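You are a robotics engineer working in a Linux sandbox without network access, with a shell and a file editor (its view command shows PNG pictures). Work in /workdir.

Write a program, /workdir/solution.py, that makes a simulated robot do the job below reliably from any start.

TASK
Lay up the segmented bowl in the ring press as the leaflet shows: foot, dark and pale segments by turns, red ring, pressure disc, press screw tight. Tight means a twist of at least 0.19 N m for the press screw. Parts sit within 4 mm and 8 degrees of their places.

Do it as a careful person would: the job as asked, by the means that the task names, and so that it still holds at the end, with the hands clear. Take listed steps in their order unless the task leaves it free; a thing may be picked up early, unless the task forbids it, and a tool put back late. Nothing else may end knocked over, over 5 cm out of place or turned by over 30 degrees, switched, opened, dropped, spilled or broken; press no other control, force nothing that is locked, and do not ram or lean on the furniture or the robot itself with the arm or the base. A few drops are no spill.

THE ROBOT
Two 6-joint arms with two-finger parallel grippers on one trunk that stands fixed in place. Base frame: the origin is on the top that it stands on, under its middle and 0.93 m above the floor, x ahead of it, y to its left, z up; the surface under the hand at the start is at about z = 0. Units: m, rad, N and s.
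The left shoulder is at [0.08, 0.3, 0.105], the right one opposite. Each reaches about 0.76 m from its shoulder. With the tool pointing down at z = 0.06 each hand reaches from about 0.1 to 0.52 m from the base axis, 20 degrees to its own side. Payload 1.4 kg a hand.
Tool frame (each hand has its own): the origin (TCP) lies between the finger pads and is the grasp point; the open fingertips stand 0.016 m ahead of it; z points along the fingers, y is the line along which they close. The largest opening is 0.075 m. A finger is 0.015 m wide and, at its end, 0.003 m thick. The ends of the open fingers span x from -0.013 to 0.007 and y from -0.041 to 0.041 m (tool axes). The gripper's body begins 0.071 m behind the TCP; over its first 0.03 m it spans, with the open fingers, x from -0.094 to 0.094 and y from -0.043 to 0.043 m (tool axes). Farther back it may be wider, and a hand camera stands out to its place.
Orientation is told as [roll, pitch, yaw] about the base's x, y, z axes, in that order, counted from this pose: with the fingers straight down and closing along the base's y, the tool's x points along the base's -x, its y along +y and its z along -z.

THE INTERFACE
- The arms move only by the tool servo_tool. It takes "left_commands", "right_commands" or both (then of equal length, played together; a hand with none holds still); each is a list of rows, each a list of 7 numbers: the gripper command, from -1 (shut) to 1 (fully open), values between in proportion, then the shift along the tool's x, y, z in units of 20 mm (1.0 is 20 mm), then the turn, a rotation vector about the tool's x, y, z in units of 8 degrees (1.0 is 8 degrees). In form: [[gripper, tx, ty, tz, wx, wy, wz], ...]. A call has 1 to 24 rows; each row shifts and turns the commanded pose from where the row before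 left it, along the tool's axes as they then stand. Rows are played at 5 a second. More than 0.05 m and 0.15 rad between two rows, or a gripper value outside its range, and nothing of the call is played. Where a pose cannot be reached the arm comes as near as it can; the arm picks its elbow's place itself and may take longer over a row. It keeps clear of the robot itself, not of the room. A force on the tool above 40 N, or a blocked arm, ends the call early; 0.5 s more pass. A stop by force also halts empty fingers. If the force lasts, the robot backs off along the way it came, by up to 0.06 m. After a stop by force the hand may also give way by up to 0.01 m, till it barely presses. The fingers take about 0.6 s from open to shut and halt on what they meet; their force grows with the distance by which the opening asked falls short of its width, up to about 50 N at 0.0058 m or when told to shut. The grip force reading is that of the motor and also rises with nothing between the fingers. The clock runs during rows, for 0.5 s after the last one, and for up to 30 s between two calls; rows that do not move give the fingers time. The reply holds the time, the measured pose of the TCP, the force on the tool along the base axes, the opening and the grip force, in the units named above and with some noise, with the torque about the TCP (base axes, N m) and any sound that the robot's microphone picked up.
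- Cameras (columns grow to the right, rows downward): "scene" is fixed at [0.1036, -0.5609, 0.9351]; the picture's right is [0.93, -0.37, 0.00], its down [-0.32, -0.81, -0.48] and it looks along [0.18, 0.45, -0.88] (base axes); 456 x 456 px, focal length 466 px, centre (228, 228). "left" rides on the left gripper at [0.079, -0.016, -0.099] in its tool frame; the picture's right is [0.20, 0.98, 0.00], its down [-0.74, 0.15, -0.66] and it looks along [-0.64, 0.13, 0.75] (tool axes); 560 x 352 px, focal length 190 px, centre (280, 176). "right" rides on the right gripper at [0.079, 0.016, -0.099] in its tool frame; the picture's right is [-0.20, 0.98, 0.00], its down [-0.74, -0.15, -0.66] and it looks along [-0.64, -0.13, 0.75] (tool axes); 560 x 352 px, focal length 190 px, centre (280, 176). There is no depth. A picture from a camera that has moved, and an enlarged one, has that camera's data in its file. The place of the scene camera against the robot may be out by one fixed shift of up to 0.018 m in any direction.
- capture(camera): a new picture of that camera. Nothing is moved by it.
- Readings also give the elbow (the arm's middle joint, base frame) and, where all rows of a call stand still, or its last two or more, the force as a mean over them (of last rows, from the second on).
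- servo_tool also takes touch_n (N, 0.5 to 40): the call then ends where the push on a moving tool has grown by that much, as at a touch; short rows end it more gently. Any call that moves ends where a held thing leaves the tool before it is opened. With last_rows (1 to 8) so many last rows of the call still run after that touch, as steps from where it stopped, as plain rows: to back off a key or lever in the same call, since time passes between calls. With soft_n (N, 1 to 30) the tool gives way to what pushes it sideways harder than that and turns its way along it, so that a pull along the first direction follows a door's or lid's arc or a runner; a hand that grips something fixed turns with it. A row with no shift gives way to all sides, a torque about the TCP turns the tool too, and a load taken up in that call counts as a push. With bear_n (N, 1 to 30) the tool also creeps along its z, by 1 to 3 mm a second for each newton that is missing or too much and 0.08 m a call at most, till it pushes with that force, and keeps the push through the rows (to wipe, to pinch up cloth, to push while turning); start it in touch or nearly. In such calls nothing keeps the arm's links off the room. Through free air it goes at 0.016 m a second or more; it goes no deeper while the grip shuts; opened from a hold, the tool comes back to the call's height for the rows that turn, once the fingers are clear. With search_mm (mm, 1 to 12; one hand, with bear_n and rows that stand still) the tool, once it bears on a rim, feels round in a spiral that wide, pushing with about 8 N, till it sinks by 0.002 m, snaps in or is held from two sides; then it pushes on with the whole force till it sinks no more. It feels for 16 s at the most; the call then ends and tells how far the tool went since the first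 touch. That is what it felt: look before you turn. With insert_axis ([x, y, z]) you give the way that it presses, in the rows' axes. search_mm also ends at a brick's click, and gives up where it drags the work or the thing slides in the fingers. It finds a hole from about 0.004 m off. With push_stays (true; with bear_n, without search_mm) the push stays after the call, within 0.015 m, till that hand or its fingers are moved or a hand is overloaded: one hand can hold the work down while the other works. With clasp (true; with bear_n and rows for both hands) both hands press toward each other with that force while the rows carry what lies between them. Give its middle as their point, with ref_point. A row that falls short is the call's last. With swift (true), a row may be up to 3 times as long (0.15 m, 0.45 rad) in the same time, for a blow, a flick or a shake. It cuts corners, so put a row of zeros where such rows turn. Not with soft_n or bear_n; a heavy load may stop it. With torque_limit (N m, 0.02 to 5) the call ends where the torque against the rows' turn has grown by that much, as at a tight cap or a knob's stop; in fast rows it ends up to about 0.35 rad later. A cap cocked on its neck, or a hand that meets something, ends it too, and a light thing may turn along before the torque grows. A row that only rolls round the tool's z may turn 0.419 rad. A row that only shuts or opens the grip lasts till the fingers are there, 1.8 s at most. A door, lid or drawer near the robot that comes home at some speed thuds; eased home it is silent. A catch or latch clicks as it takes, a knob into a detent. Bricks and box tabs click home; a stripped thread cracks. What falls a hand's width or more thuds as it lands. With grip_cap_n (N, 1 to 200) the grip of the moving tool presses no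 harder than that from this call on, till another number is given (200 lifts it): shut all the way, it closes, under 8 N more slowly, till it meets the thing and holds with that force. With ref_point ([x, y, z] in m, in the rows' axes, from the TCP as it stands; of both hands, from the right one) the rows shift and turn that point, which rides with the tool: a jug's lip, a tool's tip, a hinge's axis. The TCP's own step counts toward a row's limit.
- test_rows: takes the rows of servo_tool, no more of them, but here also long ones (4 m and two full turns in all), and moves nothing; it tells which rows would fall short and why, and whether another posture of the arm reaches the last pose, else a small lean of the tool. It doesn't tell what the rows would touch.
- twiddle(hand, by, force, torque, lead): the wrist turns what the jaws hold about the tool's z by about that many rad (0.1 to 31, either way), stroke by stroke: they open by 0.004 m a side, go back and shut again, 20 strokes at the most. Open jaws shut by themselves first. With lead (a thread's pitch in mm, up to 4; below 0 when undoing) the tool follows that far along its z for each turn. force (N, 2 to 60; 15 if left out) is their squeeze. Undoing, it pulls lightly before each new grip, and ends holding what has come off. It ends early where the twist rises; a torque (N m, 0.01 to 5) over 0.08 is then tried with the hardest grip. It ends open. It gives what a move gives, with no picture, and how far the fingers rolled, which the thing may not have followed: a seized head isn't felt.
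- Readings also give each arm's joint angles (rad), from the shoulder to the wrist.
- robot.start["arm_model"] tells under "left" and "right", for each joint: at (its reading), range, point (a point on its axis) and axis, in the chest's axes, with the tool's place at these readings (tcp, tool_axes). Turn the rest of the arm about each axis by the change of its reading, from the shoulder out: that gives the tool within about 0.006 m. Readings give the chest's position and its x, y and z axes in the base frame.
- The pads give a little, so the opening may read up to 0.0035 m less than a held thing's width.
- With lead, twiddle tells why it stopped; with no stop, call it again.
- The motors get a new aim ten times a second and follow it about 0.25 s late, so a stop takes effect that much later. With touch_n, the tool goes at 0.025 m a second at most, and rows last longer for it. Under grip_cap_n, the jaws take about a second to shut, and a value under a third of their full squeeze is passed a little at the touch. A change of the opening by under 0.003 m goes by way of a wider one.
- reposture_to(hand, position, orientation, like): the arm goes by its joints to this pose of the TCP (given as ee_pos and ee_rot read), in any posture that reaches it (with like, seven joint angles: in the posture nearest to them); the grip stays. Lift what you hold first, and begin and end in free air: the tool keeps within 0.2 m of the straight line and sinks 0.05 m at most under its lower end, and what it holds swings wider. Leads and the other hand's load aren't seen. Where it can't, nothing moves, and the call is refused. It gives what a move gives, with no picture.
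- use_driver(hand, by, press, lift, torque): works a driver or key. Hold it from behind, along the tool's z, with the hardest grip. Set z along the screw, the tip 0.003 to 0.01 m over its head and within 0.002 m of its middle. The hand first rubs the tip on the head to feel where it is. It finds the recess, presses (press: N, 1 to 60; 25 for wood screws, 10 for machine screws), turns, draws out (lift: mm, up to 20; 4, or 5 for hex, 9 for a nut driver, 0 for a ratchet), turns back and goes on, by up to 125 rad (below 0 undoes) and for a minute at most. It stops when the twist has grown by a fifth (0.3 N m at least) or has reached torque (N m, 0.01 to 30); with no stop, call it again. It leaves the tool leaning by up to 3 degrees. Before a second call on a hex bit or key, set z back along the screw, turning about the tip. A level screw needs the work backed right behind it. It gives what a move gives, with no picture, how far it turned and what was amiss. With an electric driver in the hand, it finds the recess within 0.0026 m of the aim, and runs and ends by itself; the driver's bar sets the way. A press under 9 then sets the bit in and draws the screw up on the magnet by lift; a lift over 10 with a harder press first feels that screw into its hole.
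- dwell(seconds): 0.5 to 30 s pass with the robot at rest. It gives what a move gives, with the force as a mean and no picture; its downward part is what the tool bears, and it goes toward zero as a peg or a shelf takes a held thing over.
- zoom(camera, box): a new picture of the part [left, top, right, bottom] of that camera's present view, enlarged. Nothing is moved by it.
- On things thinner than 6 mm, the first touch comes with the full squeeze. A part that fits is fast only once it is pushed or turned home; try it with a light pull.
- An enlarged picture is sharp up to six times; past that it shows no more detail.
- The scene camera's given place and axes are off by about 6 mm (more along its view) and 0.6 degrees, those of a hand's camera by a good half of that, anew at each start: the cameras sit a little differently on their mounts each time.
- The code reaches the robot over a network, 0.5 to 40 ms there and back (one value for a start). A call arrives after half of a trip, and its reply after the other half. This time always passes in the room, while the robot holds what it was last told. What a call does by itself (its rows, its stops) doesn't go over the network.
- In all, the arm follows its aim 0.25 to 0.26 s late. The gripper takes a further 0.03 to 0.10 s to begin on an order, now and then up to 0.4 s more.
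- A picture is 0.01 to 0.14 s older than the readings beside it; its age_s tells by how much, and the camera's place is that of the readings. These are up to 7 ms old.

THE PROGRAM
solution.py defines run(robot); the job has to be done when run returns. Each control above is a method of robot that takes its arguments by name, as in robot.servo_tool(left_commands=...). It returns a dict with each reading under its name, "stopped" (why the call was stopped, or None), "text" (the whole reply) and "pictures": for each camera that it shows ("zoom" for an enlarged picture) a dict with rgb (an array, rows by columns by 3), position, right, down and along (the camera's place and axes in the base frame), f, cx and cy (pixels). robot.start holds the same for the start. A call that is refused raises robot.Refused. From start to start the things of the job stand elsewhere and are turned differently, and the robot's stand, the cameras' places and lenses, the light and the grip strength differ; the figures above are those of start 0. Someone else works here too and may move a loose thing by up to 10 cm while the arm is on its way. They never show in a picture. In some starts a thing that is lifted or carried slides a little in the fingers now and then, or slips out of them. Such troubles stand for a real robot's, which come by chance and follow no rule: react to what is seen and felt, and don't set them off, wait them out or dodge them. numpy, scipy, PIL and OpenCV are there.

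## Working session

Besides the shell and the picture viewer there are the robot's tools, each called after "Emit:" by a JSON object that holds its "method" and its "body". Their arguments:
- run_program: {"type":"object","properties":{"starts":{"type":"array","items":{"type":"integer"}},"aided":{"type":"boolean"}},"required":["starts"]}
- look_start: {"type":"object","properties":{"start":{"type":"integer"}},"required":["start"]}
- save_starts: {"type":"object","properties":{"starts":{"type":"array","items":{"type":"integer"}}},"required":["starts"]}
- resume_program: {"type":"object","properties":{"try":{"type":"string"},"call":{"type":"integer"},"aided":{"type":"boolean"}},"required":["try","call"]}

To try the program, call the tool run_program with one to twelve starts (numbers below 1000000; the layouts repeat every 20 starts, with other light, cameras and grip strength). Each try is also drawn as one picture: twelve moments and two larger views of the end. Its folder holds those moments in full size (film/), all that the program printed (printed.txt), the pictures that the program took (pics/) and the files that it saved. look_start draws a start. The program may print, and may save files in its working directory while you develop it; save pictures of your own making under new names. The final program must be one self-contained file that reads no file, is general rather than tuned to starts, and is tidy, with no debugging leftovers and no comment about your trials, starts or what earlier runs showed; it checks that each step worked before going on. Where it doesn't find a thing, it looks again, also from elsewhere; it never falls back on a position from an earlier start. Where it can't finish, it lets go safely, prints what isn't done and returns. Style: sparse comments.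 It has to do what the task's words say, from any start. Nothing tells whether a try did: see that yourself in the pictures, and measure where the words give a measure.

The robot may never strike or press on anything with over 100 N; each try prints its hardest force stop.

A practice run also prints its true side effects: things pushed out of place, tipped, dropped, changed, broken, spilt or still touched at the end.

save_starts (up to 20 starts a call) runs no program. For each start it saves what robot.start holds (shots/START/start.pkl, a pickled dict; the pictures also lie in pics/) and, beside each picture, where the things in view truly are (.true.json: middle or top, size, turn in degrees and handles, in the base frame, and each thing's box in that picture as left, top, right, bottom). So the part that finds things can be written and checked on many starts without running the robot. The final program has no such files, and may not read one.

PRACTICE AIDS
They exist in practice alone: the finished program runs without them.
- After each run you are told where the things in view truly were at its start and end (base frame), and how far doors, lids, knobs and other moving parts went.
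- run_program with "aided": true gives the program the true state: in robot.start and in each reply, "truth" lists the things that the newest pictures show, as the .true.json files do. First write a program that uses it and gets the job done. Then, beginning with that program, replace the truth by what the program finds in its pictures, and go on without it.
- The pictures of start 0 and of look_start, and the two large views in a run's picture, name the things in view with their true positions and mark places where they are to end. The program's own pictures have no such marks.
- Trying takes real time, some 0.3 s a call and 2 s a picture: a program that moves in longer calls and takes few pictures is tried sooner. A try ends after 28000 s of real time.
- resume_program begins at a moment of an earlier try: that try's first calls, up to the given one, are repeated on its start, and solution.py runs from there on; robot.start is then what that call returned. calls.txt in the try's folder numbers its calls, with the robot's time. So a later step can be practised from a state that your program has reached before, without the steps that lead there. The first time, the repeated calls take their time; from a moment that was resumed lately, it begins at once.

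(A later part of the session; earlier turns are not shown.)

```bash
cd /workdir && cat src/e_scene.py src/f_plan.py
```

```text
# ---------------------------------------------------------------- what is known of the table

WORK_AREA = np.array([(0.09, -0.75), (0.575, 0.65)])
RAYS = ngon(math.cos(math.pi / 24), 24)
FLIP = turn(y=math.pi)


class Part:
    def __init__(self, kind, T):
        self.kind, self.T = kind, T
        self.goal = None
        self.score = 0.0
        self.seen = None
        self.failures = 0
        self.bad_grips = set()

    @property
    def item(self):
        return self.kind.shape, self.T

    @property
    def lift(self):
        return self.kind.lift if tilt_of(self.T) < 45 * DEG else 0.03

    def take(self, fit, view):
        upside_down = self.kind.two_sided and fit.T[2, 2] < -0.3
        self.T, self.score, self.seen = fit.T @ FLIP if upside_down else fit.T, fit.score, view


def apart(A, B):
    return norm(A[:3, 3] - B[:3, 3])


def match_outline(view, kind, centres, lengths, cut, ground):
    """Poses of a kind whose outline fits rays cast from candidate centres in a blob, best first."""
    middle = centres.mean(axis=0)
    places = np.array([view.on_plane(middle, ground + z) for z in kind.heights])
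    corners = np.einsum("hij,kj->hki", kind.rotations, kind.body.corners) + places[:, None]
    support = ((view.project(corners) - middle) @ RAYS.T).max(axis=1)
    reach = (support[:, None] / np.maximum(RAYS @ RAYS.T, 1e-3)).min(axis=2)
    millimetre = 1e-3 * view.f / norm(places[0] - view.camera[:3, 3])
    miss = ((lengths[:, None] - reach[None]) / (1.5 * millimetre + 0.7)).astype(np.float32)
    cost = np.where(miss > 0, np.minimum(miss ** 2, 2.5), np.minimum(miss ** 2, 9) * ~cut[:, None]).mean(axis=2)
    best = cost.argmin(axis=0)
    cost = cost.min(axis=0) + 0.15 * (kind.tilts > 0.1)
    found = []
    for h in np.argsort(cost)[:40]:
        R = kind.rotations[h]
        if cost[h] < 2.0 and all(np.trace(R.T @ T[:3, :3]) < 1 + 2 * math.cos(22 * DEG) for _, T in found):
            found.append((cost[h], pose(view.on_plane(centres[best[h]], ground + kind.heights[h]), R)))
    return found


class Scene:
    def __init__(self):
        self.press = None
        self.parts = []
        xs, ys = (np.arange(low, high, 0.01) for low, high in WORK_AREA.T)
        self.cells = np.stack(np.meshgrid(xs, ys, [MAT_TOP], indexing="ij"), axis=-1)[:, :, 0]
        self.mat = np.zeros(self.cells.shape[:2], bool)

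    def items(self, near=None, but=()):
        found = [part.item for part in self.parts if part not in but]
        if self.press is not None:
            found.append((PRESS, self.press))
        return [(shape, T) for shape, T in found if near is None or apart(T, near) < 0.2]

    def of_kind(self, kind):
        return [part for part in self.parts if part.kind is kind]

    def in_work_area(self, point):
        inside = ((point[:2] > WORK_AREA[0]) & (point[:2] < WORK_AREA[1])).all()
        return inside and (self.press is None or abs(point[1] - self.press[1, 3]) < 0.58)

    def fence_guesses(self, view):
        """Poses of the press that the blue of its fence suggests."""
        points = view.on_plane(np.argwhere(view.mask("fence"))[:, ::-1], PRESS_TOP + 0.004)
        points = points[((points[:, :2] > WORK_AREA[0]) & (points[:, :2] < WORK_AREA[1])).all(axis=1), :2]
        if len(points) < 60:
            return []
        points = points[::max(1, len(points) // 400)]
        centres = (points[::4, None] + 0.067 * RAYS).reshape(-1, 2)
        off = abs(np.linalg.norm(centres[:, None] - points, axis=2) - 0.067)
        centre = centres[np.exp(-(off / 0.007) ** 2).sum(axis=1).argmax()]
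        return [pose((*centre, PRESS_TOP), rot(UP * yaw * DEG)) for yaw in (0, 11, -11, 22)]

    def sight_press(self, arm, view):
        """Finds the press in the picture, and from it the camera's true pose."""
        others = [part.item for part in self.parts]
        fits = []
        if len(arm.sightings) >= 3:
            fits.append(Fit(view, PRESS, self.press, spread(2, 1), others))
        if not fits or fits[0].cover < 0.6:
            for guess in self.fence_guesses(view):
                rough = Fit(view, PRESS, guess, spread(5, 3), others, reaches=(18, 9, 4))
                fits.append(Fit(view, PRESS, rough.T, spread(8, 5), others, reaches=(7, 4, 3)))
        least = 100 if len(arm.sightings) < 6 else 50
        fit = max(fits, key=lambda fit: fit.score * (fit.count > least), default=None)
        note("press", view.number, fit and (fit.score, fit.cover, fit.count))  # dev
        if fit is None or fit.count <= least or fit.cover < 0.5:
            return False
        if self.press is None:
            self.press = pose((*fit.T[:2, 3], PRESS_TOP), rot(UP * wrap(yaw_of(fit.T), 45 * DEG)))
        twist = yaw_of(inv(self.press) @ fit.T)
        back = turn(z=wrap(twist, 45 * DEG) - twist)
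        found, axes = fit.T @ back, np.kron(np.eye(2), back[:3, :3])
        if len(arm.sightings) >= 6 and (apart(found, self.press) > 0.008 or abs(wrap(twist, 45 * DEG)) > 3 * DEG):
            if fit.cover < 0.7 or fit.count < 150:
                return False
            self.move_press(pose((*found[:2, 3], PRESS_TOP), rot(UP * yaw_of(found))))
        note("press off", millis(inv(self.press) @ found))  # dev
        before = view.camera
        arm.calibrate(self.press, inv(before) @ found, axes.T @ fit.covariance @ axes)
        view.camera = arm.tool @ arm.mount
        view.hand = [(shape, arm.tool) for shape, _ in view.hand]
        if arm.held:
            arm.held.T = view.camera @ inv(before) @ arm.held.T
        return True

    def sight_disc(self, arm, view):
        """Takes the camera's true pose from the laid disc, which hides the press from above."""
        disc = next(part for part in self.of_kind(DISC) if part.goal)
        fit = Fit(view, DISC.shape, disc.T, spread(2.5, 0.4), [screw.item for screw in self.of_kind(SCREW)])
        note("disc", view.number, fit.score, fit.cover, fit.count, millis(inv(disc.T) @ fit.T))  # dev
        if fit.count < 30 or fit.cover < 0.55:
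            return False
        if arm.held and not np.allclose(arm.local, np.eye(4)) and norm((fit.T - disc.T)[:2, 3]) > 0.0025:
            note("DISC MOVED")  # dev
            disc.T = pose((*fit.T[:2, 3], disc.T[2, 3]), disc.T[:3, :3])
        change = disc.T @ inv(fit.T)
        arm.local, view.camera = change @ arm.local, change @ view.camera
        view.hand = [(shape, arm.tool) for shape, _ in view.hand]
        if arm.held:
            arm.held.T = change @ arm.held.T
        return True

    def move_press(self, T):
        note("PRESS MOVED", millis(inv(self.press) @ T))  # dev
        for part in self.parts:
            if part.goal is not None:
                part.T = T @ inv(self.press) @ part.T
        self.press = T

    def showing(self, view, part):
        """The share of a part that the picture should show."""
        corners = part.kind.body.corners
        points = apply(part.T, 0.75 * corners + 0.25 * corners.mean(axis=0))
        local = apply(inv(view.camera), points)
        clear = view.inside(view.pixels(local), 6) & (local[:, 2] > 0.03)
        if clear.any():
            top = apply(part.T, corners)[:, 2].max()
            eye = view.camera[:3, 3]
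            rise = np.clip((top - points[:, 2]) / np.maximum(eye[2] - points[:, 2], 0.01), 0, 0.5)
            clear &= ~hidden_by(view, points + rise[:, None] * (eye - points), self.items(part.T, [part]))
        return clear.mean()

    def is_gone(self, view, part):
        """Whether the part's place shows little of its colour that other parts do not account for."""
        own = view.outline([(part.kind.body, part.T)]) & ~view.outline(view.hand)
        others = view.outline([other.item for other in self.parts if other.seen is view or other.goal], 2)
        return (view.mask(part.kind.shape.material) & own & ~others).sum() < 0.3 * own.sum()

    def observe(self, view, held=None):
        """Updates the loose parts that the picture shows, drops those that are gone and adds new ones."""
        doubtful = {}
        for part in [part for part in self.parts if part is not held and part.goal is None]:
            if view.f / apart(part.T, view.camera) < 450 or self.showing(view, part) < 0.7:
                continue
            fit = Fit(view, part.kind.shape, part.T, spread(3, 3), self.items(part.T, [part]))
            if self.convincing(view, part.kind, fit):
                part.take(fit, view)
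            if part.seen is not view or fit.score < 0.62:
                doubtful[part] = fit.score if part.seen is view else 0.0
        for material in ("red", "walnut", "foot", "hub", "maple"):
            self.detect(view, material, doubtful)
        self.find_screw_in_block(view)
        self.detect(view, "black", doubtful)
        for part in doubtful:
            if part in self.parts and part.seen is not view and self.is_gone(view, part):
                note("gone", view.number, part.kind.name, millis(part.T))  # dev
                self.parts.remove(part)
        self.map_mat(view)
        record(view, self)  # dev

    def convincing(self, view, kind, fit):
        if fit.score < (0.48 if kind in (DISC, SCREW) else 0.42) or fit.cover < 0.62 or not self.in_work_area(fit.T[:3, 3]):
            return False
        hand = view.outline(view.hand)
        inner = view.outline([(kind.body, fit.T)], -1) & ~hand
        if kind is DISC:
            plate = view.rgb[view.outline([(kind.shape, fit.T)], -1) & ~hand & ~inner]
            if not len(plate) or np.median(view.likeness(plate, "pale")) < 0.3:
                return False
        low = apply(fit.T, kind.shape.corners)[:, 2].min()
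        high = 0.105 if self.press is not None and apart(fit.T, self.press) < 0.16 else 0.045
        return inner.any() and view.mask(kind.shape.material)[inner].mean() > 0.6 and -0.02 < low < high

    @staticmethod
    def in_full_view(view, kind, fit):
        """Whether enough of a new find shows to tell it from scraps of other things."""
        points = apply(fit.T, kind.shape.corners)
        clear = view.inside(view.project(points)) & ~hidden_by(view, points, ())
        return clear.mean() >= (0.7 if kind in (DISC, SCREW) else 0.5)

    def find_screw_in_block(self, view):
        for block in self.of_kind(BLOCK):
            if block.seen is view and not any(apart(screw.T, block.T) < 0.1 for screw in self.of_kind(SCREW)):
                guesses = [block.T @ shift(z=0.077) @ turn(z=yaw * DEG) for yaw in (0, 20, 40)]
                fit = max((Fit(view, SCREW.shape, T, spread(3, (3, 3, 10)), self.items(T)) for T in guesses),
                          key=lambda fit: fit.score)
                if self.convincing(view, SCREW, fit) and self.in_full_view(view, SCREW, fit):
                    self.admit(view, SCREW, fit, {})

    def detect(self, view, material, doubtful):
        known = [part.item for part in self.parts if part not in doubtful]
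        if material != "hub":
            known += [part.item for part in doubtful if part.kind is DISC]
        covered = view.outline(view.hand + known, 2)
        contours, _ = cv2.findContours((view.mask(material) & ~covered).astype(np.uint8), cv2.RETR_EXTERNAL,
                                       cv2.CHAIN_APPROX_NONE)
        blobs = cv2.drawContours(np.zeros(covered.shape, np.uint8), contours, -1, 1, -1) * ~covered
        depth = cv2.distanceTransform(np.pad(blobs, 1), cv2.DIST_L2, 5)[1:-1, 1:-1]
        rows, columns = np.nonzero(depth > 3)
        size = np.zeros(len(rows))
        for height in (0.11, 0.03) if material == "black" else (0.03,):
            ground = view.on_plane(np.c_[columns, rows], height)
            within = ((ground[:, :2] > WORK_AREA[0]) & (ground[:, :2] < WORK_AREA[1])).all(axis=1)
            size[within] = (depth[rows, columns] * np.linalg.norm(ground - view.camera[:3, 3], axis=1) / view.f)[within]
        left = size > 0.007 + 0.002 * (material != "black")
        for _ in range(16):
            if not left.any():
                break
            peak = np.argmax(size * left)
            seed, radius = np.array([columns[peak], rows[peak]]), depth[rows[peak], columns[peak]]
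            left &= np.hypot(columns - seed[0], rows - seed[1]) > 1.2 * radius
            found = self.identify(view, material, np.where(covered, 2, blobs), seed, radius, doubtful)
            if found:
                kind, fit = found
                taken = view.outline([(kind.shape, fit.T)], 2)
                covered |= taken
                left &= ~taken[rows, columns]
                self.admit(view, kind, fit, doubtful)

    def identify(self, view, material, blobs, seed, radius, doubtful):
        """The kind and pose that best explain the blob round a seed pixel."""
        grid = np.linspace(-0.6, 0.6, 7) * radius
        centres = seed + box(grid, grid)
        steps = np.linspace(0, 4 * radius, 64)
        spots = np.round(centres[:, None, None] + RAYS[None, :, None] * steps[:, None]).astype(int) + 1
        state = np.pad(blobs, 1, constant_values=2)[np.clip(spots[..., 1], 0, view.size[1] + 1),
                                                    np.clip(spots[..., 0], 0, view.size[0] + 1)]
        state[..., -1] = 0
        ends = (state != 1).argmax(axis=2)
        cut = np.take_along_axis(state, ends[..., None], 2)[..., 0] == 2
        if cut.mean() > 0.45:
            return None
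        grounds = [0.0]
        if self.press is not None and norm(view.on_plane(seed, 0.07)[:2] - self.press[:2, 3]) < 0.11:
            grounds += [PRESS_TOP - MAT_TOP + layer * COURSE for layer in range(3)]
        best, best_score = None, 0.0
        for kind in KINDS:
            if kind.shape.material != material:
                continue
            guesses = [guess for ground in grounds for guess in
                       match_outline(view, kind, centres, steps[ends] - steps[1] / 2, cut, ground)]
            for cost, T in sorted(guesses, key=lambda guess: guess[0])[:14 if kind is SCREW else 6]:
                fit = Fit(view, kind.shape, T, spread(4, 3 if kind in (DISC, BLOCK) else 6),
                          self.items(T, list(doubtful)))
                score = fit.score - 0.04 * (8 * DEG < tilt_of(fit.T) < 70 * DEG)
                if score > best_score and self.convincing(view, kind, fit) and self.in_full_view(view, kind, fit):
                    best, best_score = (kind, fit), score
                if best_score > 0.78:
                    return best
        return best

    def admit(self, view, kind, fit, doubtful):
        """Takes a find in, unless a better one of the same spot stands against it."""
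        rivals = [part for part in self.parts if part.goal is None and (
            apart(part.T, fit.T) < 0.022 or clearance(kind.body, fit.T, [(part.kind.body, part.T)]) < -0.008)]
        if any(doubtful.get(part, 1.0 if part.seen is view else part.score - 0.05) > fit.score for part in rivals):
            return
        part = next((part for part in rivals if part.kind is kind), None) or Part(kind, fit.T)
        note("found", view.number, kind.name, millis(fit.T), fit.score, len(rivals))  # dev
        if kind.count == 1:
            rivals += [other for other in self.of_kind(kind) if other.goal is None and other.score < fit.score - 0.1]
        self.parts = [other for other in self.parts if other not in rivals] + [part]
        doubtful.pop(part, None)
        part.take(fit, view)

    def map_mat(self, view):
        local = apply(inv(view.camera), self.cells)
        pixels = view.pixels(local)
        seen = view.inside(pixels) & (local[..., 2] > 0.05)
        self.mat |= seen & (view.likeness(view.sample(pixels), "mat") > 0.5)
# ---------------------------------------------------------------- planning

class Move:
    """Who takes which part how, and where it goes (None: to its goal)."""

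    def __init__(self, cost, arm, part, grip, stop=None):
        self.cost, self.arm, self.part, self.grip, self.stop = cost, arm, part, grip, stop

    def possible(self):
        return self.arm.clears_body(self.part.T @ self.grip.way_in)

    def to(self, stop, cost):
        return Move(cost, self.arm, self.part, self.grip, stop)


def first_possible(moves, count):
    return list(itertools.islice((move for move in moves if move.possible), count))


class Planner:
    def __init__(self, scene, arms):
        self.scene, self.arms = scene, arms

    def obstacles(self, but=()):
        fixed = [] if self.scene.press is None else [(shape, self.scene.press) for shape in KEEP_OUT]
        return self.scene.items(but=but) + fixed

    def reach_cost(self, arm, tool, rise=0.03):
        """How awkward a tool pose is for an arm that also has to rise from it; None if out of reach."""
        if tool[2, 2] > -0.42 or arm.sign * tool[1, 3] < -0.16:
            return None
        margin = min(arm.margin(tool), arm.margin(shift(z=max(rise / 2, rise - 0.015)) @ tool))
        if margin < 2.5 * DEG or arm.margin(shift(z=rise) @ tool) < -4 * DEG:
            return None
        reach = norm(tool[:2, 3] - arm.chain.base[:2])
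        return (6 * DEG / margin) ** 1.5 + (reach / 0.5) ** 6 + (0.1 / reach) ** 4

    def room_cost(self, tool, T, part, gap):
        """How tight it is for the hand at a part that rests at T; None if too tight."""
        hand = hand_bulk(round(gap * 1000))
        others = self.obstacles([part])
        room = min(lowest(hand, tool) - lowest(part.kind.shape, T), clearance(hand, tool, others))
        if room > 0.0005:
            room = min(room, clearance(hand, shift(z=0.02) @ tool, others))
        return None if room < 0.0005 else 0.004 / (room + 0.001)

    def opening(self, part, T, grip):
        """The widest useful opening for taking a part at T, and what it costs; None if the hand has no room."""
        for extra, penalty in ((0.013, 0), (0.009, 0.5), (0.006, 1.5)):
            gap = min(OPEN, grip.width + extra)
            cost = self.room_cost(T @ grip.way_in, T, part, gap)
            if cost is not None and (cost < 1.2 or extra < 0.01):
                return gap, cost + penalty
        return None

    def pick_cost(self, arm, part, grip):
        cost = self.reach_cost(arm, part.T @ grip.way_in, part.lift)
        found = None if cost is None else self.opening(part, part.T, grip)
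        return found and cost + found[1] + grip.cost

    def picks(self, parts, spare=False):
        """The ways to take up one of the parts, cheapest first."""
        moves = []
        for part, arm in itertools.product(parts, self.arms):
            for grip in part.kind.grips + part.kind.spares * spare:
                cost = self.pick_cost(arm, part, grip)
                if cost:
                    moves.append(Move(cost + 2 * part.failures + 8 * ((arm, grip) in part.bad_grips), arm, part, grip))
        return sorted(moves, key=lambda move: move.cost)

    def best_goal(self, arm, part, goals, G, width):
        """The cheapest of the goal poses for a part held by G, with its cost; None if there is none."""
        costs = [(self.reach_cost(arm, T @ G, part.kind.rise), i) for i, T in enumerate(goals)]
        for cost, i in sorted(pair for pair in costs if pair[0] is not None)[:4]:
            if self.room_cost(goals[i] @ G, goals[i], part, width + 0.005) is not None:
                return goals[i], cost
        return None

    def spots(self, part, near):
        """Free, flat places on the mat where a part can be set down, nearest first."""
        radius = np.linalg.norm(part.kind.shape.corners - part.kind.shape.corners.mean(axis=0), axis=1).max()
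        radius = min(radius, 0.068)
        cells = int(radius / 0.01) + 1
        flat = cv2.blur(self.scene.mat.astype(np.float32), (2 * cells + 1,) * 2, borderType=cv2.BORDER_CONSTANT)
        closed = cv2.morphologyEx(self.scene.mat.astype(np.uint8), cv2.MORPH_CLOSE, np.ones((7, 7)))
        level = cv2.erode(closed, np.ones((2 * cells + 1,) * 2), borderValue=0) * (flat > 0.4)
        spots = self.scene.cells[::2, ::2][level[::2, ::2] > 0]
        spots = spots[np.argsort(np.linalg.norm(spots[:, :2] - near[:2], axis=1))]
        others, pillar = self.obstacles([part]), Shape().solid(slab(ngon(radius, 8), 0, 0.04))
        return list(itertools.islice((spot for spot in spots if clearance(pillar, pose(spot), others) > 0.006), 60))

    @staticmethod
    def stops(kind, spots, rests):
        """The poses of a part that rests on one of the spots, turned like one of `rests` but for its heading."""
        poses = []
        for rest, yaw in itertools.product(rests, range(0, 360, 30)):
            R = rot(UP * yaw * DEG) @ rest
            corners = kind.shape.corners @ R.T
            foot = np.r_[(corners.min(axis=0) + corners.max(axis=0))[:2] / 2, corners[:, 2].min()]
            poses.append(pose(-foot, R))
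        return [pose(spot) @ T for spot in spots for T in poses]

    def plan(self, parts, goals):
        """The next move that brings one of the parts to one of the goals, or nearer to it."""
        finishes = {}
        for arm, grip in itertools.product(self.arms, parts[0].kind.grips):
            found = grip.final and self.best_goal(arm, parts[0], goals, grip.G, grip.width)
            if found:
                finishes[arm, grip] = found[1] + grip.cost
        direct = [move.to(None, move.cost + finishes[move.arm, move.grip])
                  for move in self.picks(parts) if (move.arm, move.grip) in finishes]
        best = next((move for move in sorted(direct, key=lambda move: move.cost) if move.possible), None)
        if best is None or best.cost > 6:
            picks = self.picks(parts, spare=True)
            indirect = self.by_way_of_stop(picks, finishes, np.array([0.29, 0.6 * goals[0][1, 3]]))
            if indirect and (best is None or indirect.cost + 2.5 < best.cost):
                best = indirect
            if best is None:
                best = self.aside(picks)
        return best

    def by_way_of_stop(self, picks, finishes, near):
        """A move to a place on the mat from which another grip reaches the goal."""
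        picks = first_possible((move for move in picks if not move.grip.rests), 24)
        if not picks:
            return None
        part = picks[0].part
        rest = max(part.kind.rests, key=lambda R: R[2] @ part.T[2, :3])
        finishes = sorted((((arm, grip), cost) for (arm, grip), cost in finishes.items()
                           if abs(rest[2] @ grip.G[:3, 1]) < 0.2 and rest[2] @ grip.G[:3, 2] < 0), key=lambda item: item[1])[:90]
        onward = []
        for T in self.stops(part.kind, self.spots(part, near)[::2], [rest]):
            costs = [(self.reach_cost(arm, T @ grip.G), cost, i) for i, ((arm, grip), cost) in enumerate(finishes)]
            costs = [(reach + cost, i) for reach, cost, i in costs if reach is not None]
            onward += [(cost, T, finishes[i][0]) for cost, i in sorted(costs)[:2]]
        onward.sort(key=lambda option: option[0])
        options = []
        for (cost, T, finish), move in itertools.product(onward[:400], picks):
            reach = self.reach_cost(move.arm, T @ move.grip.G)
            if reach is not None:
                options.append((cost + move.cost + reach, T, move, finish))
        options.sort(key=lambda option: option[0])
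        best = None
        for cost, T, move, (arm, grip) in options[:200]:
            if best and cost + 0.6 > best.cost:
                break
            leave = self.room_cost(T @ move.grip.G, T, move.part, move.grip.width + 0.01)
            take = leave and self.opening(move.part, T, grip)
            if take and (best is None or cost + leave + take[1] < best.cost):
                if move.arm.clears_body(T @ move.grip.G) and arm.clears_body(T @ grip.G):
                    best = move.to(T, cost + leave + take[1])
        return best

    def aside(self, picks):
        """A move that takes a part to some other free place on the mat."""
        for move in first_possible(picks, 12):
            here = move.part.T[:3, 3]
            spots = self.spots(move.part, (here + move.arm.chain.base + (0.5, 0, 0)) / 2.5)
            T = self.any_stop(move.arm, move.part, move.grip, move.grip.G, [s for s in spots if norm(s - here) > 0.06])
            if T is not None:
                return move.to(T, move.cost)
        return None

    def any_stop(self, arm, part, grip, G, spots):
        """A pose on one of the spots in which the arm can leave a part that it holds by G."""
        stops = self.stops(part.kind, spots, grip.rests or part.kind.rests)
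        costs = [(self.reach_cost(arm, T @ G), i) for i, T in enumerate(stops)]
        for _, i in sorted((cost + 2 * i / len(stops), i) for cost, i in costs if cost is not None)[:150]:
            tool = stops[i] @ G
            if self.room_cost(tool, stops[i], part, grip.width + 0.01) is not None and arm.clears_body(tool):
                return stops[i]
        return None

    def route(self, arm, goal):
        """Joint positions by way of which the arm gets to `goal` high enough over everything."""
        others = self.obstacles([arm.held]) + [(shape, np.eye(4)) for shape in STANDS]
        others += [(hand_bulk(75), other.tool) for other in self.arms if other is not arm]
        moving = [(hand_bulk(round(max(arm.gap, arm.opening) * 1000)), np.eye(4))]
        if arm.held:
            moving.append((arm.held.kind.shape, arm.hold))

        def room(q):
            tool = arm.forward(q)
            return min(min(clearance(shape, tool @ T, others), lowest(shape, tool @ T) - 2 * MAT_TOP) for shape, T in moving)

        def raised(q, height):
            for _ in range(20):
                if arm.forward(q)[2, 3] < height:
                    q = q - 2 * DEG * np.eye(6)[1 if q[1] > 0 else 2]
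            return q

        ends = np.array([room(arm.q), room(goal)])
        best = None
        for height in (0, 0.09, 0.11, 0.14, 0.17, 0.21, 0.25, 0.3):
            corners = [arm.q, raised(arm.q, height), raised(goal, height), goal]
            path = np.vstack([np.linspace(a, b, 1 + math.ceil(abs(b - a).max() / (6 * DEG) + apart(
                arm.forward(a), arm.forward(b)) / 0.03), endpoint=False) for a, b in zip(corners, corners[1:])])
            worst = FAR
            for q in path:
                gone = np.array([abs(q - end).max() for end in (arm.q, goal)])
                worst = min(worst, room(q) - min(0.018, *(ends - 0.002 + 0.02 * gone)))
                if best and worst < best[0]:
                    break
            if best is None or worst > best[0] + 0.002:
                best = worst, corners[1:]
            if worst >= 0:
                break
        note("route" if best[0] > -0.004 else "TIGHT route", height, best[0], ends)  # dev
        return best[1]
```

```bash
cd /workdir && cat src/d_arm.py src/c_things.py
```

```text
# ---------------------------------------------------------------- an arm

FRICTION = np.array([0.17, 0.38, 0.40, 0.30, 0.24, 0.23]) * DEG
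ERROR_SPREAD = np.r_[[2 * DEG] * 6, 0.025, 0.025, 0.008, [0.7 * DEG] * 3, [0.001] * 3, [0.4 * DEG] * 3]


class Trouble(Exception):
    """A step did not work out and has to be planned anew."""


class Arm:
    """One arm with its camera. Poses are true ones: the readings are corrected by an error model
    (joint zeros, stand and tool) that is fitted to sightings of the press."""

    def __init__(self, robot, side):
        self.robot, self.side = robot, side
        self.sign = 1 if side == "left" else -1
        self.chain = Chain(robot.start["arm_model"][side], np.array(robot.start["chest position"]))
        self.read(robot.start)
        self.aim, self.sag_known = self.q.copy(), False
        self.opening = self.gap
        self.lens = inv(self.chain.forward(self.q)) @ camera_of(robot.start["pictures"][side])
        self.mount = self.lens
        self.mounts, self.casts, self.sightings = [], [], []
        self.set_error(np.zeros(18))
        self.held = None
        self.hold = self.width = self.way = self.origin = None

    def read(self, reply):
        R = Rotation.from_euler("xyz", reply[self.side + "_ee_rot"]).as_matrix() @ TOOL_DOWN
        self.take_pose(pose(reply[self.side + "_ee_pos"], R), np.delete(reply[self.side + "_joint angles"], 2))
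        self.gap, self.torque = reply[self.side + "_finger_gap"], reply[self.side + "_torque"]
        self.force = reply[self.side + "_ft_force"]  # dev

    def take_pose(self, T, near):
        q = self.chain.inverse(T)
        self.q = near if q is None else near + wrap(q - near)

    def set_error(self, error):
        self.error = error
        self.stand = pose(self.chain.base) @ from_twist(error[6:12]) @ pose(-self.chain.base)
        self.flange = from_twist(error[12:])
        self.local = np.eye(4)

    def forward(self, q):
        return self.local @ self.stand @ self.chain.forward(q + self.error[:6]) @ self.flange

    def inverse(self, T):
        q = self.chain.inverse(inv(self.local @ self.stand) @ T @ inv(self.flange))
        return None if q is None else q - self.error[:6]

    def margin(self, T):
        return self.chain.margin(self.inverse(T))

    def eased(self, T, margin=2 * DEG):
        """The pose, leaned outward as little as it takes to be in reach, and that lean."""
        across = unit(np.cross(T[:3, 3] - self.chain.base, UP))
        for lean in np.r_[0:12, 12:60:3] * DEG:
            leaned = pose(T[:3, 3], rot(across * lean) @ T[:3, :3])
            if self.margin(leaned) > margin:
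                return leaned, lean
        return T, math.pi

    @property
    def tool(self):
        return self.forward(self.q)

    def calibrate(self, press, seen, covariance):
        """Takes in a sighting of the press (its pose in the camera's frame)."""
        noise = spread(0.4, 0.15)
        sighting = (self.q.copy(), press, seen, np.linalg.inv(covariance + noise @ noise))
        self.sightings = self.sightings[:10] + self.sightings[10:][-30:] + [sighting]
        for _ in range(2):
            self.set_error(self.error + self.error_step())
        self.local = press @ inv(self.tool @ self.mount @ seen)

    def error_step(self):
        matrix = np.diag(ERROR_SPREAD ** -2.0)
        vector = -self.error / ERROR_SPREAD ** 2
        for q, press, seen, weight in self.sightings:
            T, points, axes = self.chain.frames(q + self.error[:6])
            found = T @ self.flange @ self.mount @ seen
            slope = np.zeros((18, 6))
            slope[:6] = np.c_[np.cross(axes, found[:3, 3] - points), axes]
            for first, frame in ((6, pose(self.chain.base)), (12, T)):
                ways = frame[:3, :3].T
                slope[first:first + 3, :3] = ways
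                slope[first + 3:first + 6] = np.c_[np.cross(ways, found[:3, 3] - frame[:3, 3]), ways]
            slope = (slope.reshape(36, 3) @ found[:3, :3]).reshape(18, 6)
            miss = twist_of(inv(self.stand @ found) @ press)
            weight = weight / (1 + miss @ weight @ miss / 60)
            matrix += slope @ weight @ slope.T
            vector += slope @ weight @ miss
        return np.linalg.solve(matrix, vector)

    def look(self, at=None, zoom=3.0):
        """A picture of the hand camera, enlarged on the given points if that helps."""
        picture = None
        if at is not None:
            frame = self.robot.start["pictures"][self.side]
            full = np.array(frame["rgb"].shape[1::-1])
            local = apply(inv(self.tool @ self.mount), at)
            pixels = np.clip(local[:, :2] / np.maximum(local[:, 2:], 0.01) * frame["f"] + full / 2, 0, full)
            share = max(((np.ptp(pixels, axis=0) + 24) / full).max(), 1 / zoom)
            if share < 0.9:
                size = np.array([35, 22]) * math.ceil(share * 16)
                corner = np.clip((pixels.min(0) + pixels.max(0) - size) / 2, 0, full - size).astype(int)
                edges = [int(v) for v in (*corner, *(corner + size))]
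                picture = self.robot.zoom(camera=self.side, box=edges)["pictures"]["zoom"]
        if picture is None:
            picture = self.robot.capture(camera=self.side)["pictures"][self.side]
        self.take_pose(camera_of(picture) @ inv(self.lens), self.q)
        cast = colour_cast(picture["rgb"])
        if cast is not None:
            self.casts = self.casts[-8:] + [cast]
        cast = np.median(self.casts, axis=0) if self.casts else np.zeros(2, np.float32)
        view = View(picture, self.tool @ self.mount, cast)
        view.hand = [(hand_shape(round(self.gap * 1000)), self.tool)]
        view.number = self.robot.count + 1  # dev
        return view

    def find_fingers(self, view):
        """Measures where the camera sits on the gripper, from the outline of the open fingers."""
        (shape, tool), = view.hand
        view.hand = []
        fit = Fit(view, shape, view.camera @ inv(self.lens), spread(3, 0.3))
        if fit.cover > 0.5:
            self.mounts.append(twist_of(inv(self.lens) @ inv(fit.T) @ view.camera))
            self.mount = self.lens @ from_twist(np.median(self.mounts, axis=0))
        view.camera = tool @ self.mount
        view.hand = [(shape, tool)]

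    def rows(self, aims):
        poses = [self.chain.forward(q) for q in (self.aim, *aims)]
        steps = np.array([twist_of(inv(a) @ b) for a, b in zip(poses, poses[1:])])
        return np.c_[np.full(len(steps), self.opening / OPEN * 2 - 1), steps[:, :3] / 0.02, steps[:, 3:] / (8 * DEG)]

    def over(self, T, height):
        """The pose lifted by `height` and eased into reach; near the shoulder, which overhangs, it also moves out."""
        out = np.r_[T[:2, 3] - self.chain.base[:2], 0]
        aside = 1.2 * np.clip(height - 0.02, 0, 0.025) * (norm(out) < 0.16)
        return self.eased(pose(UP * height + unit(out) * aside) @ T, 1.5 * DEG)

    def clears_body(self, T):
        """Whether the robot's own body leaves room, with a little to spare, to bring the tool down to a pose."""
        inward = np.r_[self.chain.base[:2] - T[:2, 3], 0]
        if norm(inward) > 0.22 and norm(T[:2, 3]) > 0.22:
            return True
        way = [self.inverse(self.over(pose(0.004 * unit(inward)) @ T, height)[0]) for height in (0.045, 0.02, 0)]
        if any(q is None for q in way):
            return False
        rows = self.rows([*np.linspace(self.aim, way[0], 8)[1:], *way[1:]])
        text = self.robot.test_rows(**{self.side + "_commands": rows.tolist()})["text"]
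        return "other arm" in text or not any(row in text.split("(")[0] for row in "789")

    def play(self, aims, **options):
        """Sends the joint aims as rows. Returns why the motion was stopped, or None."""
        longest = np.array([2.4, 1.04]) * (3 if options.get("swift") else 1)
        counts = np.ceil(np.linalg.norm(self.rows(aims)[:, 1:].reshape(-1, 2, 3), axis=2) / longest + 1e-9).max(axis=1)
        aims = [q for a, b, count in zip([self.aim, *aims], aims, counts)
                for q in np.linspace(a, b, int(count + (count > 1)) + 1)[1:]]
        for first in range(0, len(aims), 24):
            rows = self.rows(aims[first:first + 24])
            reply = self.robot.servo_tool(**{self.side + "_commands": rows.tolist()}, **options)
            self.read(reply)
            stopped = reply["stopped"] or ("out of reach" if "out of reach" in reply["text"] else None)
            if stopped:
                note("stopped", self.side, stopped[:70], [str(reply[k])[:120] for k in reply if "reach" in k])  # dev
                self.aim, self.sag_known = self.q.copy(), False
                return stopped
            self.aim = aims[first:first + 24][-1]
        return None

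    def follow(self, path, learn=0.25 * DEG, **options):
        """Moves through joint positions, aiming past each by what friction holds the joints back.

        What the joints still miss at the end is taken, by up to `learn`, as sag and allowed for from then on.
        """
        path = np.array(path)
        steps = np.diff(path, axis=0, prepend=[self.q])
        ahead, aims = np.zeros(6), []
        for q, step in zip(path, steps):
            ahead = np.clip(ahead + step / (0.15 * DEG), -1, 1)
            aims.append(q + FRICTION * ahead)
        stopped = self.play(aims, **options)
        if learn and not stopped:
            miss = path[-1] - self.q
            self.aim = self.aim - (np.clip(0.4 * miss, -learn, learn) if self.sag_known else 0.8 * miss)
            self.sag_known = True
        return stopped

    def line(self, T, step=0.015, **options):
        """Moves the tool in a straight line, by at most `step` a row."""
        start = self.tool
        way = twist_of(inv(start) @ T)
        count = max(1, math.ceil(max(norm(way[:3]), norm(way[3:]) * 0.15) / step))
        path = [self.inverse(blend(start, T, (i + 1) / count)) for i in range(count)]
        if min(self.chain.margin(q) for q in path) < 0:
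            raise Trouble("out of reach")
        return self.follow(path, **options)

    def settle(self, T, within, tries=4):
        """Corrects the tool's pose until it is within the given distances (along its own axes)."""
        for _ in range(tries):
            miss = twist_of(inv(T) @ self.tool)
            if (abs(miss[:3]) < within).all() and norm(miss[3:]) < 1.0 * DEG:
                return
            self.line(T, 0.004)

    def swing(self, corners, step=0.06):
        """Moves through free air by way of the given joint positions, easing in and out."""
        corners = np.array([self.q, *corners])
        lengths = []
        for a, b in zip(corners, corners[1:]):
            poses = [self.chain.forward(a + (b - a) * s) for s in np.linspace(0, 1, 5)]
            ways = np.array([twist_of(inv(u) @ v) for u, v in zip(poses, poses[1:])])
            lengths.append(4 * (np.linalg.norm(ways.reshape(-1, 2, 3), axis=2) / (step, 4 * step)).max() + 1e-6)
        marks = np.r_[0, np.cumsum(lengths)]
        count = math.ceil(marks[-1]) + 1
        speed = np.r_[0.5, np.ones(max(0, count - 2)), 0.5]
        along = np.cumsum(speed) / speed.sum() * marks[-1]
        path = np.array([np.interp(along, marks, joint) for joint in corners.T]).T
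        stopped = self.follow(path, 1.5 * DEG, swift=True)
        miss = twist_of(inv(self.forward(path[-1])) @ self.tool)
        if stopped or norm(miss[:3]) > 0.025 or norm(miss[3:]) > 7 * DEG:
            self.relax()
            raise Trouble("the part has slipped out" if stopped and "left the tool" in stopped else "the way is blocked")

    def relax(self):
        """Takes back what the aim lies beyond the place where the arm is."""
        self.play(np.linspace(self.aim, self.q, 2 + int(abs(self.aim - self.q).max() / (3 * DEG)))[1:])

    def grip(self, opening):
        self.opening = min(opening, OPEN)
        self.play([self.aim])

    @property
    def has_lost_hold(self):
        return self.gap < self.width - 0.009

    def let_go(self, opening):
        """Eases off, so that the hand does not spring away, and opens."""
        self.held.T, self.held = self.tool @ self.hold, None
        self.play([self.q + np.clip(self.aim - self.q, -FRICTION, FRICTION)])
        self.grip(opening)
# ---------------------------------------------------------------- the things

MAT_TOP = 0.012
PRESS_TOP = 0.042
COURSE = 0.025
FOOT_THICK = 0.012
SPIGOT, PLATE, HUB = 0.007, 0.009, 0.018
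BUSH = 0.0048
SCREW_NECK, SCREW_TIP = 0.0194, 0.1005
TIP = 0.0143
OPEN = 0.075


def press_shape():
    """Origin in the middle of the base's top, x toward a flat of the fence."""
    shape = Shape("fence", 0.003)
    shape.prism(ngon(0.09156, 32, 0.096), -0.018, 0, bottom=False, walls=False, tinted=False)
    inner, crest, outer = ngon(0.0625, 8), ngon(0.064, 8), ngon(0.0698, 8)
    shape.loop(outer, 0.0068)
    for i in range(8):
        out = np.r_[unit(outer[i] + outer[i - 1]), 0]
        for line, z, faces in ((outer, 0, (out, -UP)), (inner, 0, (-out, -UP)),
                               (inner, 0.005, (-out, UP - out)), (crest, 0.0068, (UP, UP - out))):
            shape.edge((*line[i - 1], z), (*line[i], z), *faces)
        shape.solid(np.array([(*line[j], z) for j in (i - 1, i) for line, z in
                              ((inner, 0), (inner, 0.005), (crest, 0.0068), (outer, 0.0068), (outer, 0))]))
        pin = unit(outer[i]) * 0.0784
        shape.prism(ngon(0.004, 16) + pin, 0, 0.030, smooth=True, top=False, bottom=False, tinted=False)
        shape.loop(ngon(0.0035, 8) + pin, 0.0312, tinted=False)
    shape.prism(ngon(0.0089, 16), 0, BUSH, smooth=True, tinted=False)
    shape.loop(ngon(0.00535, 16), BUSH, outward=-1, tinted=False)
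    return shape


def segment_shape(material, inner, outer):
    """Origin in the middle, y outward. The edges are eased a little."""
    half = (outer - inner) / 2 - 0.00016
    short, long = (apothem * math.tan(22.5 * DEG) - 0.0004 for apothem in (inner, outer))
    outline = np.array([(-short, -half), (short, -half), (long, half), (-long, half)])
    return Shape(material).prism(outline, 0.00035 - COURSE / 2, COURSE / 2 - 0.00035)


def bored_shape(material, outline, height, bore):
    shape = Shape(material).prism(outline, -height / 2, height / 2)
    shape.loop(ngon(bore, 16), height / 2, outward=-1, tinted=False)
    return shape


def disc_shape():
    """Origin in the middle of the hub."""
    shape = Shape("hub", 0.003).prism(ngon(0.0199, 24), -HUB / 2, HUB / 2, smooth=True)
    shape.loop(ngon(0.00534, 12), HUB / 2, outward=-1, tinted=False)
    shape.step = 0.005
    shape.prism(ngon(0.068, 48), -HUB / 2 - PLATE, -HUB / 2, walls=False, tinted=False)
    return shape.solid(slab(ngon(0.02, 8), -HUB / 2 - PLATE - SPIGOT, -HUB / 2 - PLATE))


def screw_shape():
    """Origin in the middle of the knob, z from the tip to the knob, x toward a lobe."""
    angle = np.arange(72) * 5 * DEG
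    radius = 0.0225 + 0.002 * np.cos(6 * angle)
    shape = Shape("black").prism(radius[:, None] * np.c_[np.cos(angle), np.sin(angle)], -0.0072, 0.0072, smooth=True)
    shape.prism(ngon(0.0115, 16), -SCREW_NECK, -0.0072, smooth=True, top=False)
    shape.step = 0.003
    shape.prism(ngon(0.0047, 16), 0.003 - SCREW_TIP, -SCREW_NECK, smooth=True, top=False, bottom=False, tinted=False)
    shape.loop(ngon(0.0027, 16), -SCREW_TIP, -1, tinted=False)
    return shape


@functools.cache
def hand_shape(gap_mm):
    """Fingers, gripper body, wrist and camera in the tool frame."""
    shape = Shape("black", 0.0015)
    sections = [(TIP, -0.0064, 0.0061, 0.0026), (-0.0153, -0.0275, 0.0083, 0.0062),
                (-0.040, -0.045, 0.0094, 0.0154), (-0.071, -0.067, 0.011, 0.034)]
    for side in (1, -1):
        pad, out = np.array([0, side * gap_mm / 2000, 0]), np.array([0.0, side, 0])
        rings = [box((back, front), (0, side * thick), (z,)) + pad for z, back, front, thick in sections]
        for low, high in zip(rings, rings[1:]):
            shape.solid(np.vstack([low, high]))
        shape.edge(rings[0][2], rings[0][0], -out, UP)
        shape.edge(rings[0][0], pad + (-0.0379, 0, -0.03), -out, (-0.8, 0, 0.6))
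        shape.edge(rings[0][3], rings[1][3], (1, 0, 0), out + 0.3 * UP)
        shape.edge(rings[1][3], rings[2][3], (1, 0, 0), out + (-0.3, 0, 0.8))
    return shape


@functools.cache
def hand_bulk(gap_mm):
    shape = Shape()
    for hull in hand_shape(gap_mm).hulls:
        shape.solid(hull)
    shape.solid(np.vstack([box((-0.045, 0.009), (-gap_mm / 2000 - 0.012, gap_mm / 2000 + 0.012), (-0.032,)),
                           box((-0.096, 0.011), (-0.046, 0.046), (-0.064, -0.101))]))
    shape.solid(box((-0.09, 0.0), (-0.048, 0.048), (-0.22, -0.101)))
    shape.solid(np.vstack([box((0.064, 0.1), (-0.034, 0.034), (-0.122, -0.082)), box((0,), (-0.02, 0.02), (-0.14, -0.11))]))
    return shape


def grip_from_above(top, depth, yaw, pitch):
    """Tool pose whose fingers reach `depth` below the height `top`, centred on the z axis."""
    R = rot((0, 0, yaw)) @ rot((0, -pitch, 0)) @ TOOL_DOWN
    front = np.array([(0.0061, 0, TIP), (0.0083, 0, -0.0153)]) @ R.T
    back = np.array([(-0.0064, 0, TIP), (-0.0379, 0, -0.03)]) @ R.T
    level = min(front[0, 2], back[0, 2]) + depth
    middle = sum(a + (b - a) * (level - a[2]) / (b[2] - a[2]) for a, b in (front, back)) / 2
    return pose(top * UP - middle, R)


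class Grip:
    """A way to hold a part: the tool's pose G in the part's frame, the width held, and how awkward it is.

    The hand comes to it turned by `slant`, to which the part gives way. A grip that is not `final` serves
    only to set the part down elsewhere, turned like one of `rests` if it is meant to fall over.
    """

    def __init__(self, G, width, cost, final=True, rests=(), slant=0.0):
        self.G, self.width, self.cost, self.final, self.rests = G, width, cost, final, rests
        self.way_in = G @ shift(z=0.007) @ turn(x=slant) @ shift(z=-0.007)


def grips_from_above(top, depth, width, yaws, pitches):
    return [Grip(grip_from_above(top, depth, yaw * DEG, pitch * DEG), width, ((pitch - 8) / 22) ** 2)
            for yaw in yaws for pitch in pitches]


def grips_on_edge(shape, slants):
    """Grips across a segment that stands on a side, to lean it until it falls flat."""
    grips = []
    for way, slant in itertools.product((0, 180, 112.5, -112.5), slants):
        stand = turn(z=-way * DEG) @ turn(x=90 * DEG)
        top = (shape.corners @ stand[:3, 2]).max()
        rests = [(turn(x=lean * DEG) @ inv(stand))[:3, :3] for lean in (52, -52)]
        for grip in grips_from_above(top, 0.022 if way % 180 else 0.014, COURSE, (0, 180), range(-16, 49, 16)):
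            grips.append(Grip(stand @ grip.G, COURSE, grip.cost + abs(slant) / 7, False, rests, slant * DEG))
    return grips


def spare_grips(shape):
    """Grips for a segment in an awkward spot: slanted ones, and those between a mitre and the corner opposite."""
    grips = grips_on_edge(shape, (-14, 14))
    for yaw in (0, 180, 67.5, -67.5, 112.5, -112.5):
        corners = shape.corners @ rot(UP * yaw * DEG)
        low, high = corners[corners[:, 1].argmin()], corners[corners[:, 1].argmax()]
        along = 0.0 if yaw % 180 == 0 else min(low[0], high[0], key=abs)
        middle = turn(z=yaw * DEG) @ shift(along, (low[1] + high[1]) / 2)
        plain = grips_from_above(COURSE / 2, 0.014, high[1] - low[1], (0,), range(-28, 57, 12))
        for grip, slant in itertools.product(plain, (0, -14, 14)):
            cost = grip.cost + 0.5 * (yaw % 180 != 0) + abs(slant) / 7
            grips.append(Grip(middle @ grip.G, grip.width, cost, False, slant=slant * DEG))
    return grips


class Kind:
    """A kind of part: its shape, the ways it may lie and the ways to hold it.

    `lying` lists rotations from upright with the height of what the part then rests on.
    """

    def __init__(self, name, shape, count, period, lying, grips=(), spares=(), two_sided=False):
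        self.name, self.shape, self.count, self.period = name, shape, count, period * DEG
        self.grips, self.spares, self.two_sided = list(grips), list(spares), two_sided
        self.body = Shape().solid(shape.hulls[0])
        self.rotations = np.array([R for R, _ in lying])
        self.heights = np.array([ground - (shape.corners @ R[2]).min() for R, ground in lying])
        self.tilts = np.arccos(np.clip(self.rotations[:, 2, 2], -1, 1))
        self.rests = [np.eye(3)]
        self.lift = self.rise = 0.03


def headings(R, ground, span, step):
    return [(rot((0, 0, yaw * DEG)) @ R, ground) for yaw in range(0, span, step)]


def flat_or_tilted(period):
    lying = headings(np.eye(3), MAT_TOP, period, 15)
    for tilt, way in itertools.product((18, 36), range(0, period, 45)):
        axis = np.array([math.cos(way * DEG), math.sin(way * DEG), 0])
        lying += headings(rot(axis * tilt * DEG), 0.002, 360, 15)
    return lying


def segment_kind(name, count, inner, outer, depth):
    lying = flat_or_tilted(360)
    for way in (0, 180, 112.5):
        lying += headings(rot((-90 * DEG, 0, 0)) @ rot((0, 0, way * DEG)), MAT_TOP / 2, 360, 15)
    shape = segment_shape(name, inner, outer)
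    grips = grips_from_above(COURSE / 2, depth, outer - inner, (0, 180), range(-32, 41, 8))
    return Kind(name, shape, count, 360, lying, grips + grips_on_edge(shape, (0,)), spare_grips(shape), two_sided=True)


def knob_grip(yaw, pitch):
    return turn(z=yaw) @ turn(y=-pitch) @ pose(R=TOOL_DOWN) @ shift(0.005, 0, 0.002)


def screw_kind():
    shape = screw_shape()
    lying = headings(np.eye(3), MAT_TOP + 0.001, 60, 15)
    rests = [rot((0, 79 * DEG, 0)) @ rot((0, 0, roll * DEG)) for roll in range(0, 360, 30)]
    for R in rests[:2]:
        lying += headings(R, MAT_TOP, 360, 15)
    grips, spares = [], []
    for yaw, pitch in itertools.product(range(0, 360, 15), (32, 40, 48, 56, 70, 85)):
        askew = abs(wrap(yaw, 60)) / 30
        G, width, cost = knob_grip(yaw * DEG, pitch * DEG), 0.045 + 0.004 * askew, ((pitch - 38) / 16) ** 2 + askew
        grips.append(Grip(G, width, cost, pitch < 60))
        spares.append(Grip(knob_grip(yaw * DEG, -pitch * DEG), width, 0.5 + askew, False))
    for grip in grips_from_above(0.005, 0.012, 0.0095, (0, 180), range(-48, 49, 12)):
        G = shift(z=-0.048) @ turn(y=90 * DEG) @ grip.G
        if clearance(hand_bulk(24), G, [(Shape().solid(shape.hulls[0]), np.eye(4))]) > 0.004:
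            spares += [Grip(turn(z=yaw * DEG) @ G, grip.width, grip.cost / 3 + 1, False) for yaw in range(0, 360, 15)]
    kind = Kind("screw", shape, 1, 15, lying, grips, spares)
    kind.rests, kind.lift, kind.rise = rests[1::2], 0.065, 0.1
    return kind


PRESS = press_shape()
# Round the press: the leaflet behind it and the clutter at both ends of the table.
KEEP_OUT = [Shape().solid(np.array([(x, y, z) for y in (-0.25, 0.25) for x, z in
                                    ((0.225, -0.05), (0.29, 0.2), (0.33, 0.2), (0.33, -0.05))]))]
KEEP_OUT += [Shape().solid(box((-0.25, 0.25), (0.6 * side, 0.63 * side), (-0.05, 0.2))) for side in (1, -1)]
STANDS = [Shape().solid(box((-0.08, 0.04), (-0.06, 0.06), (0, 0.4)))]
STANDS += [Shape().solid(slab(ngon(0.03, 8) + (0.08, 0.3 * side), 0, 0.13)) for side in (1, -1)]
WALNUT = segment_kind("walnut", 4, 0.029, 0.062, 0.009)
MAPLE = segment_kind("maple", 4, 0.029, 0.062, 0.009)
RED = segment_kind("red", 8, 0.042, 0.074, 0.012)
FOOT = Kind("foot", bored_shape("foot", ngon(0.0284, 8), FOOT_THICK - 0.0004, 0.0093), 1, 45, flat_or_tilted(45),
            grips_from_above(FOOT_THICK / 2, 0.009, 0.057, range(0, 360, 45), range(-24, 33, 8)), two_sided=True)
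DISC = Kind("disc", disc_shape(), 1, 15, [(np.eye(3), MAT_TOP)],
            grips_from_above(HUB / 2, 0.013, 0.040, range(0, 360, 15), range(-8, 41, 8)))
BLOCK = Kind("block", bored_shape("maple", ngon(0.0198, 4), 0.0496, 0.0055), 1, 90,
             headings(np.eye(3), MAT_TOP, 90, 15))
SCREW = screw_kind()
KINDS = [FOOT, WALNUT, MAPLE, RED, DISC, BLOCK, SCREW]
```

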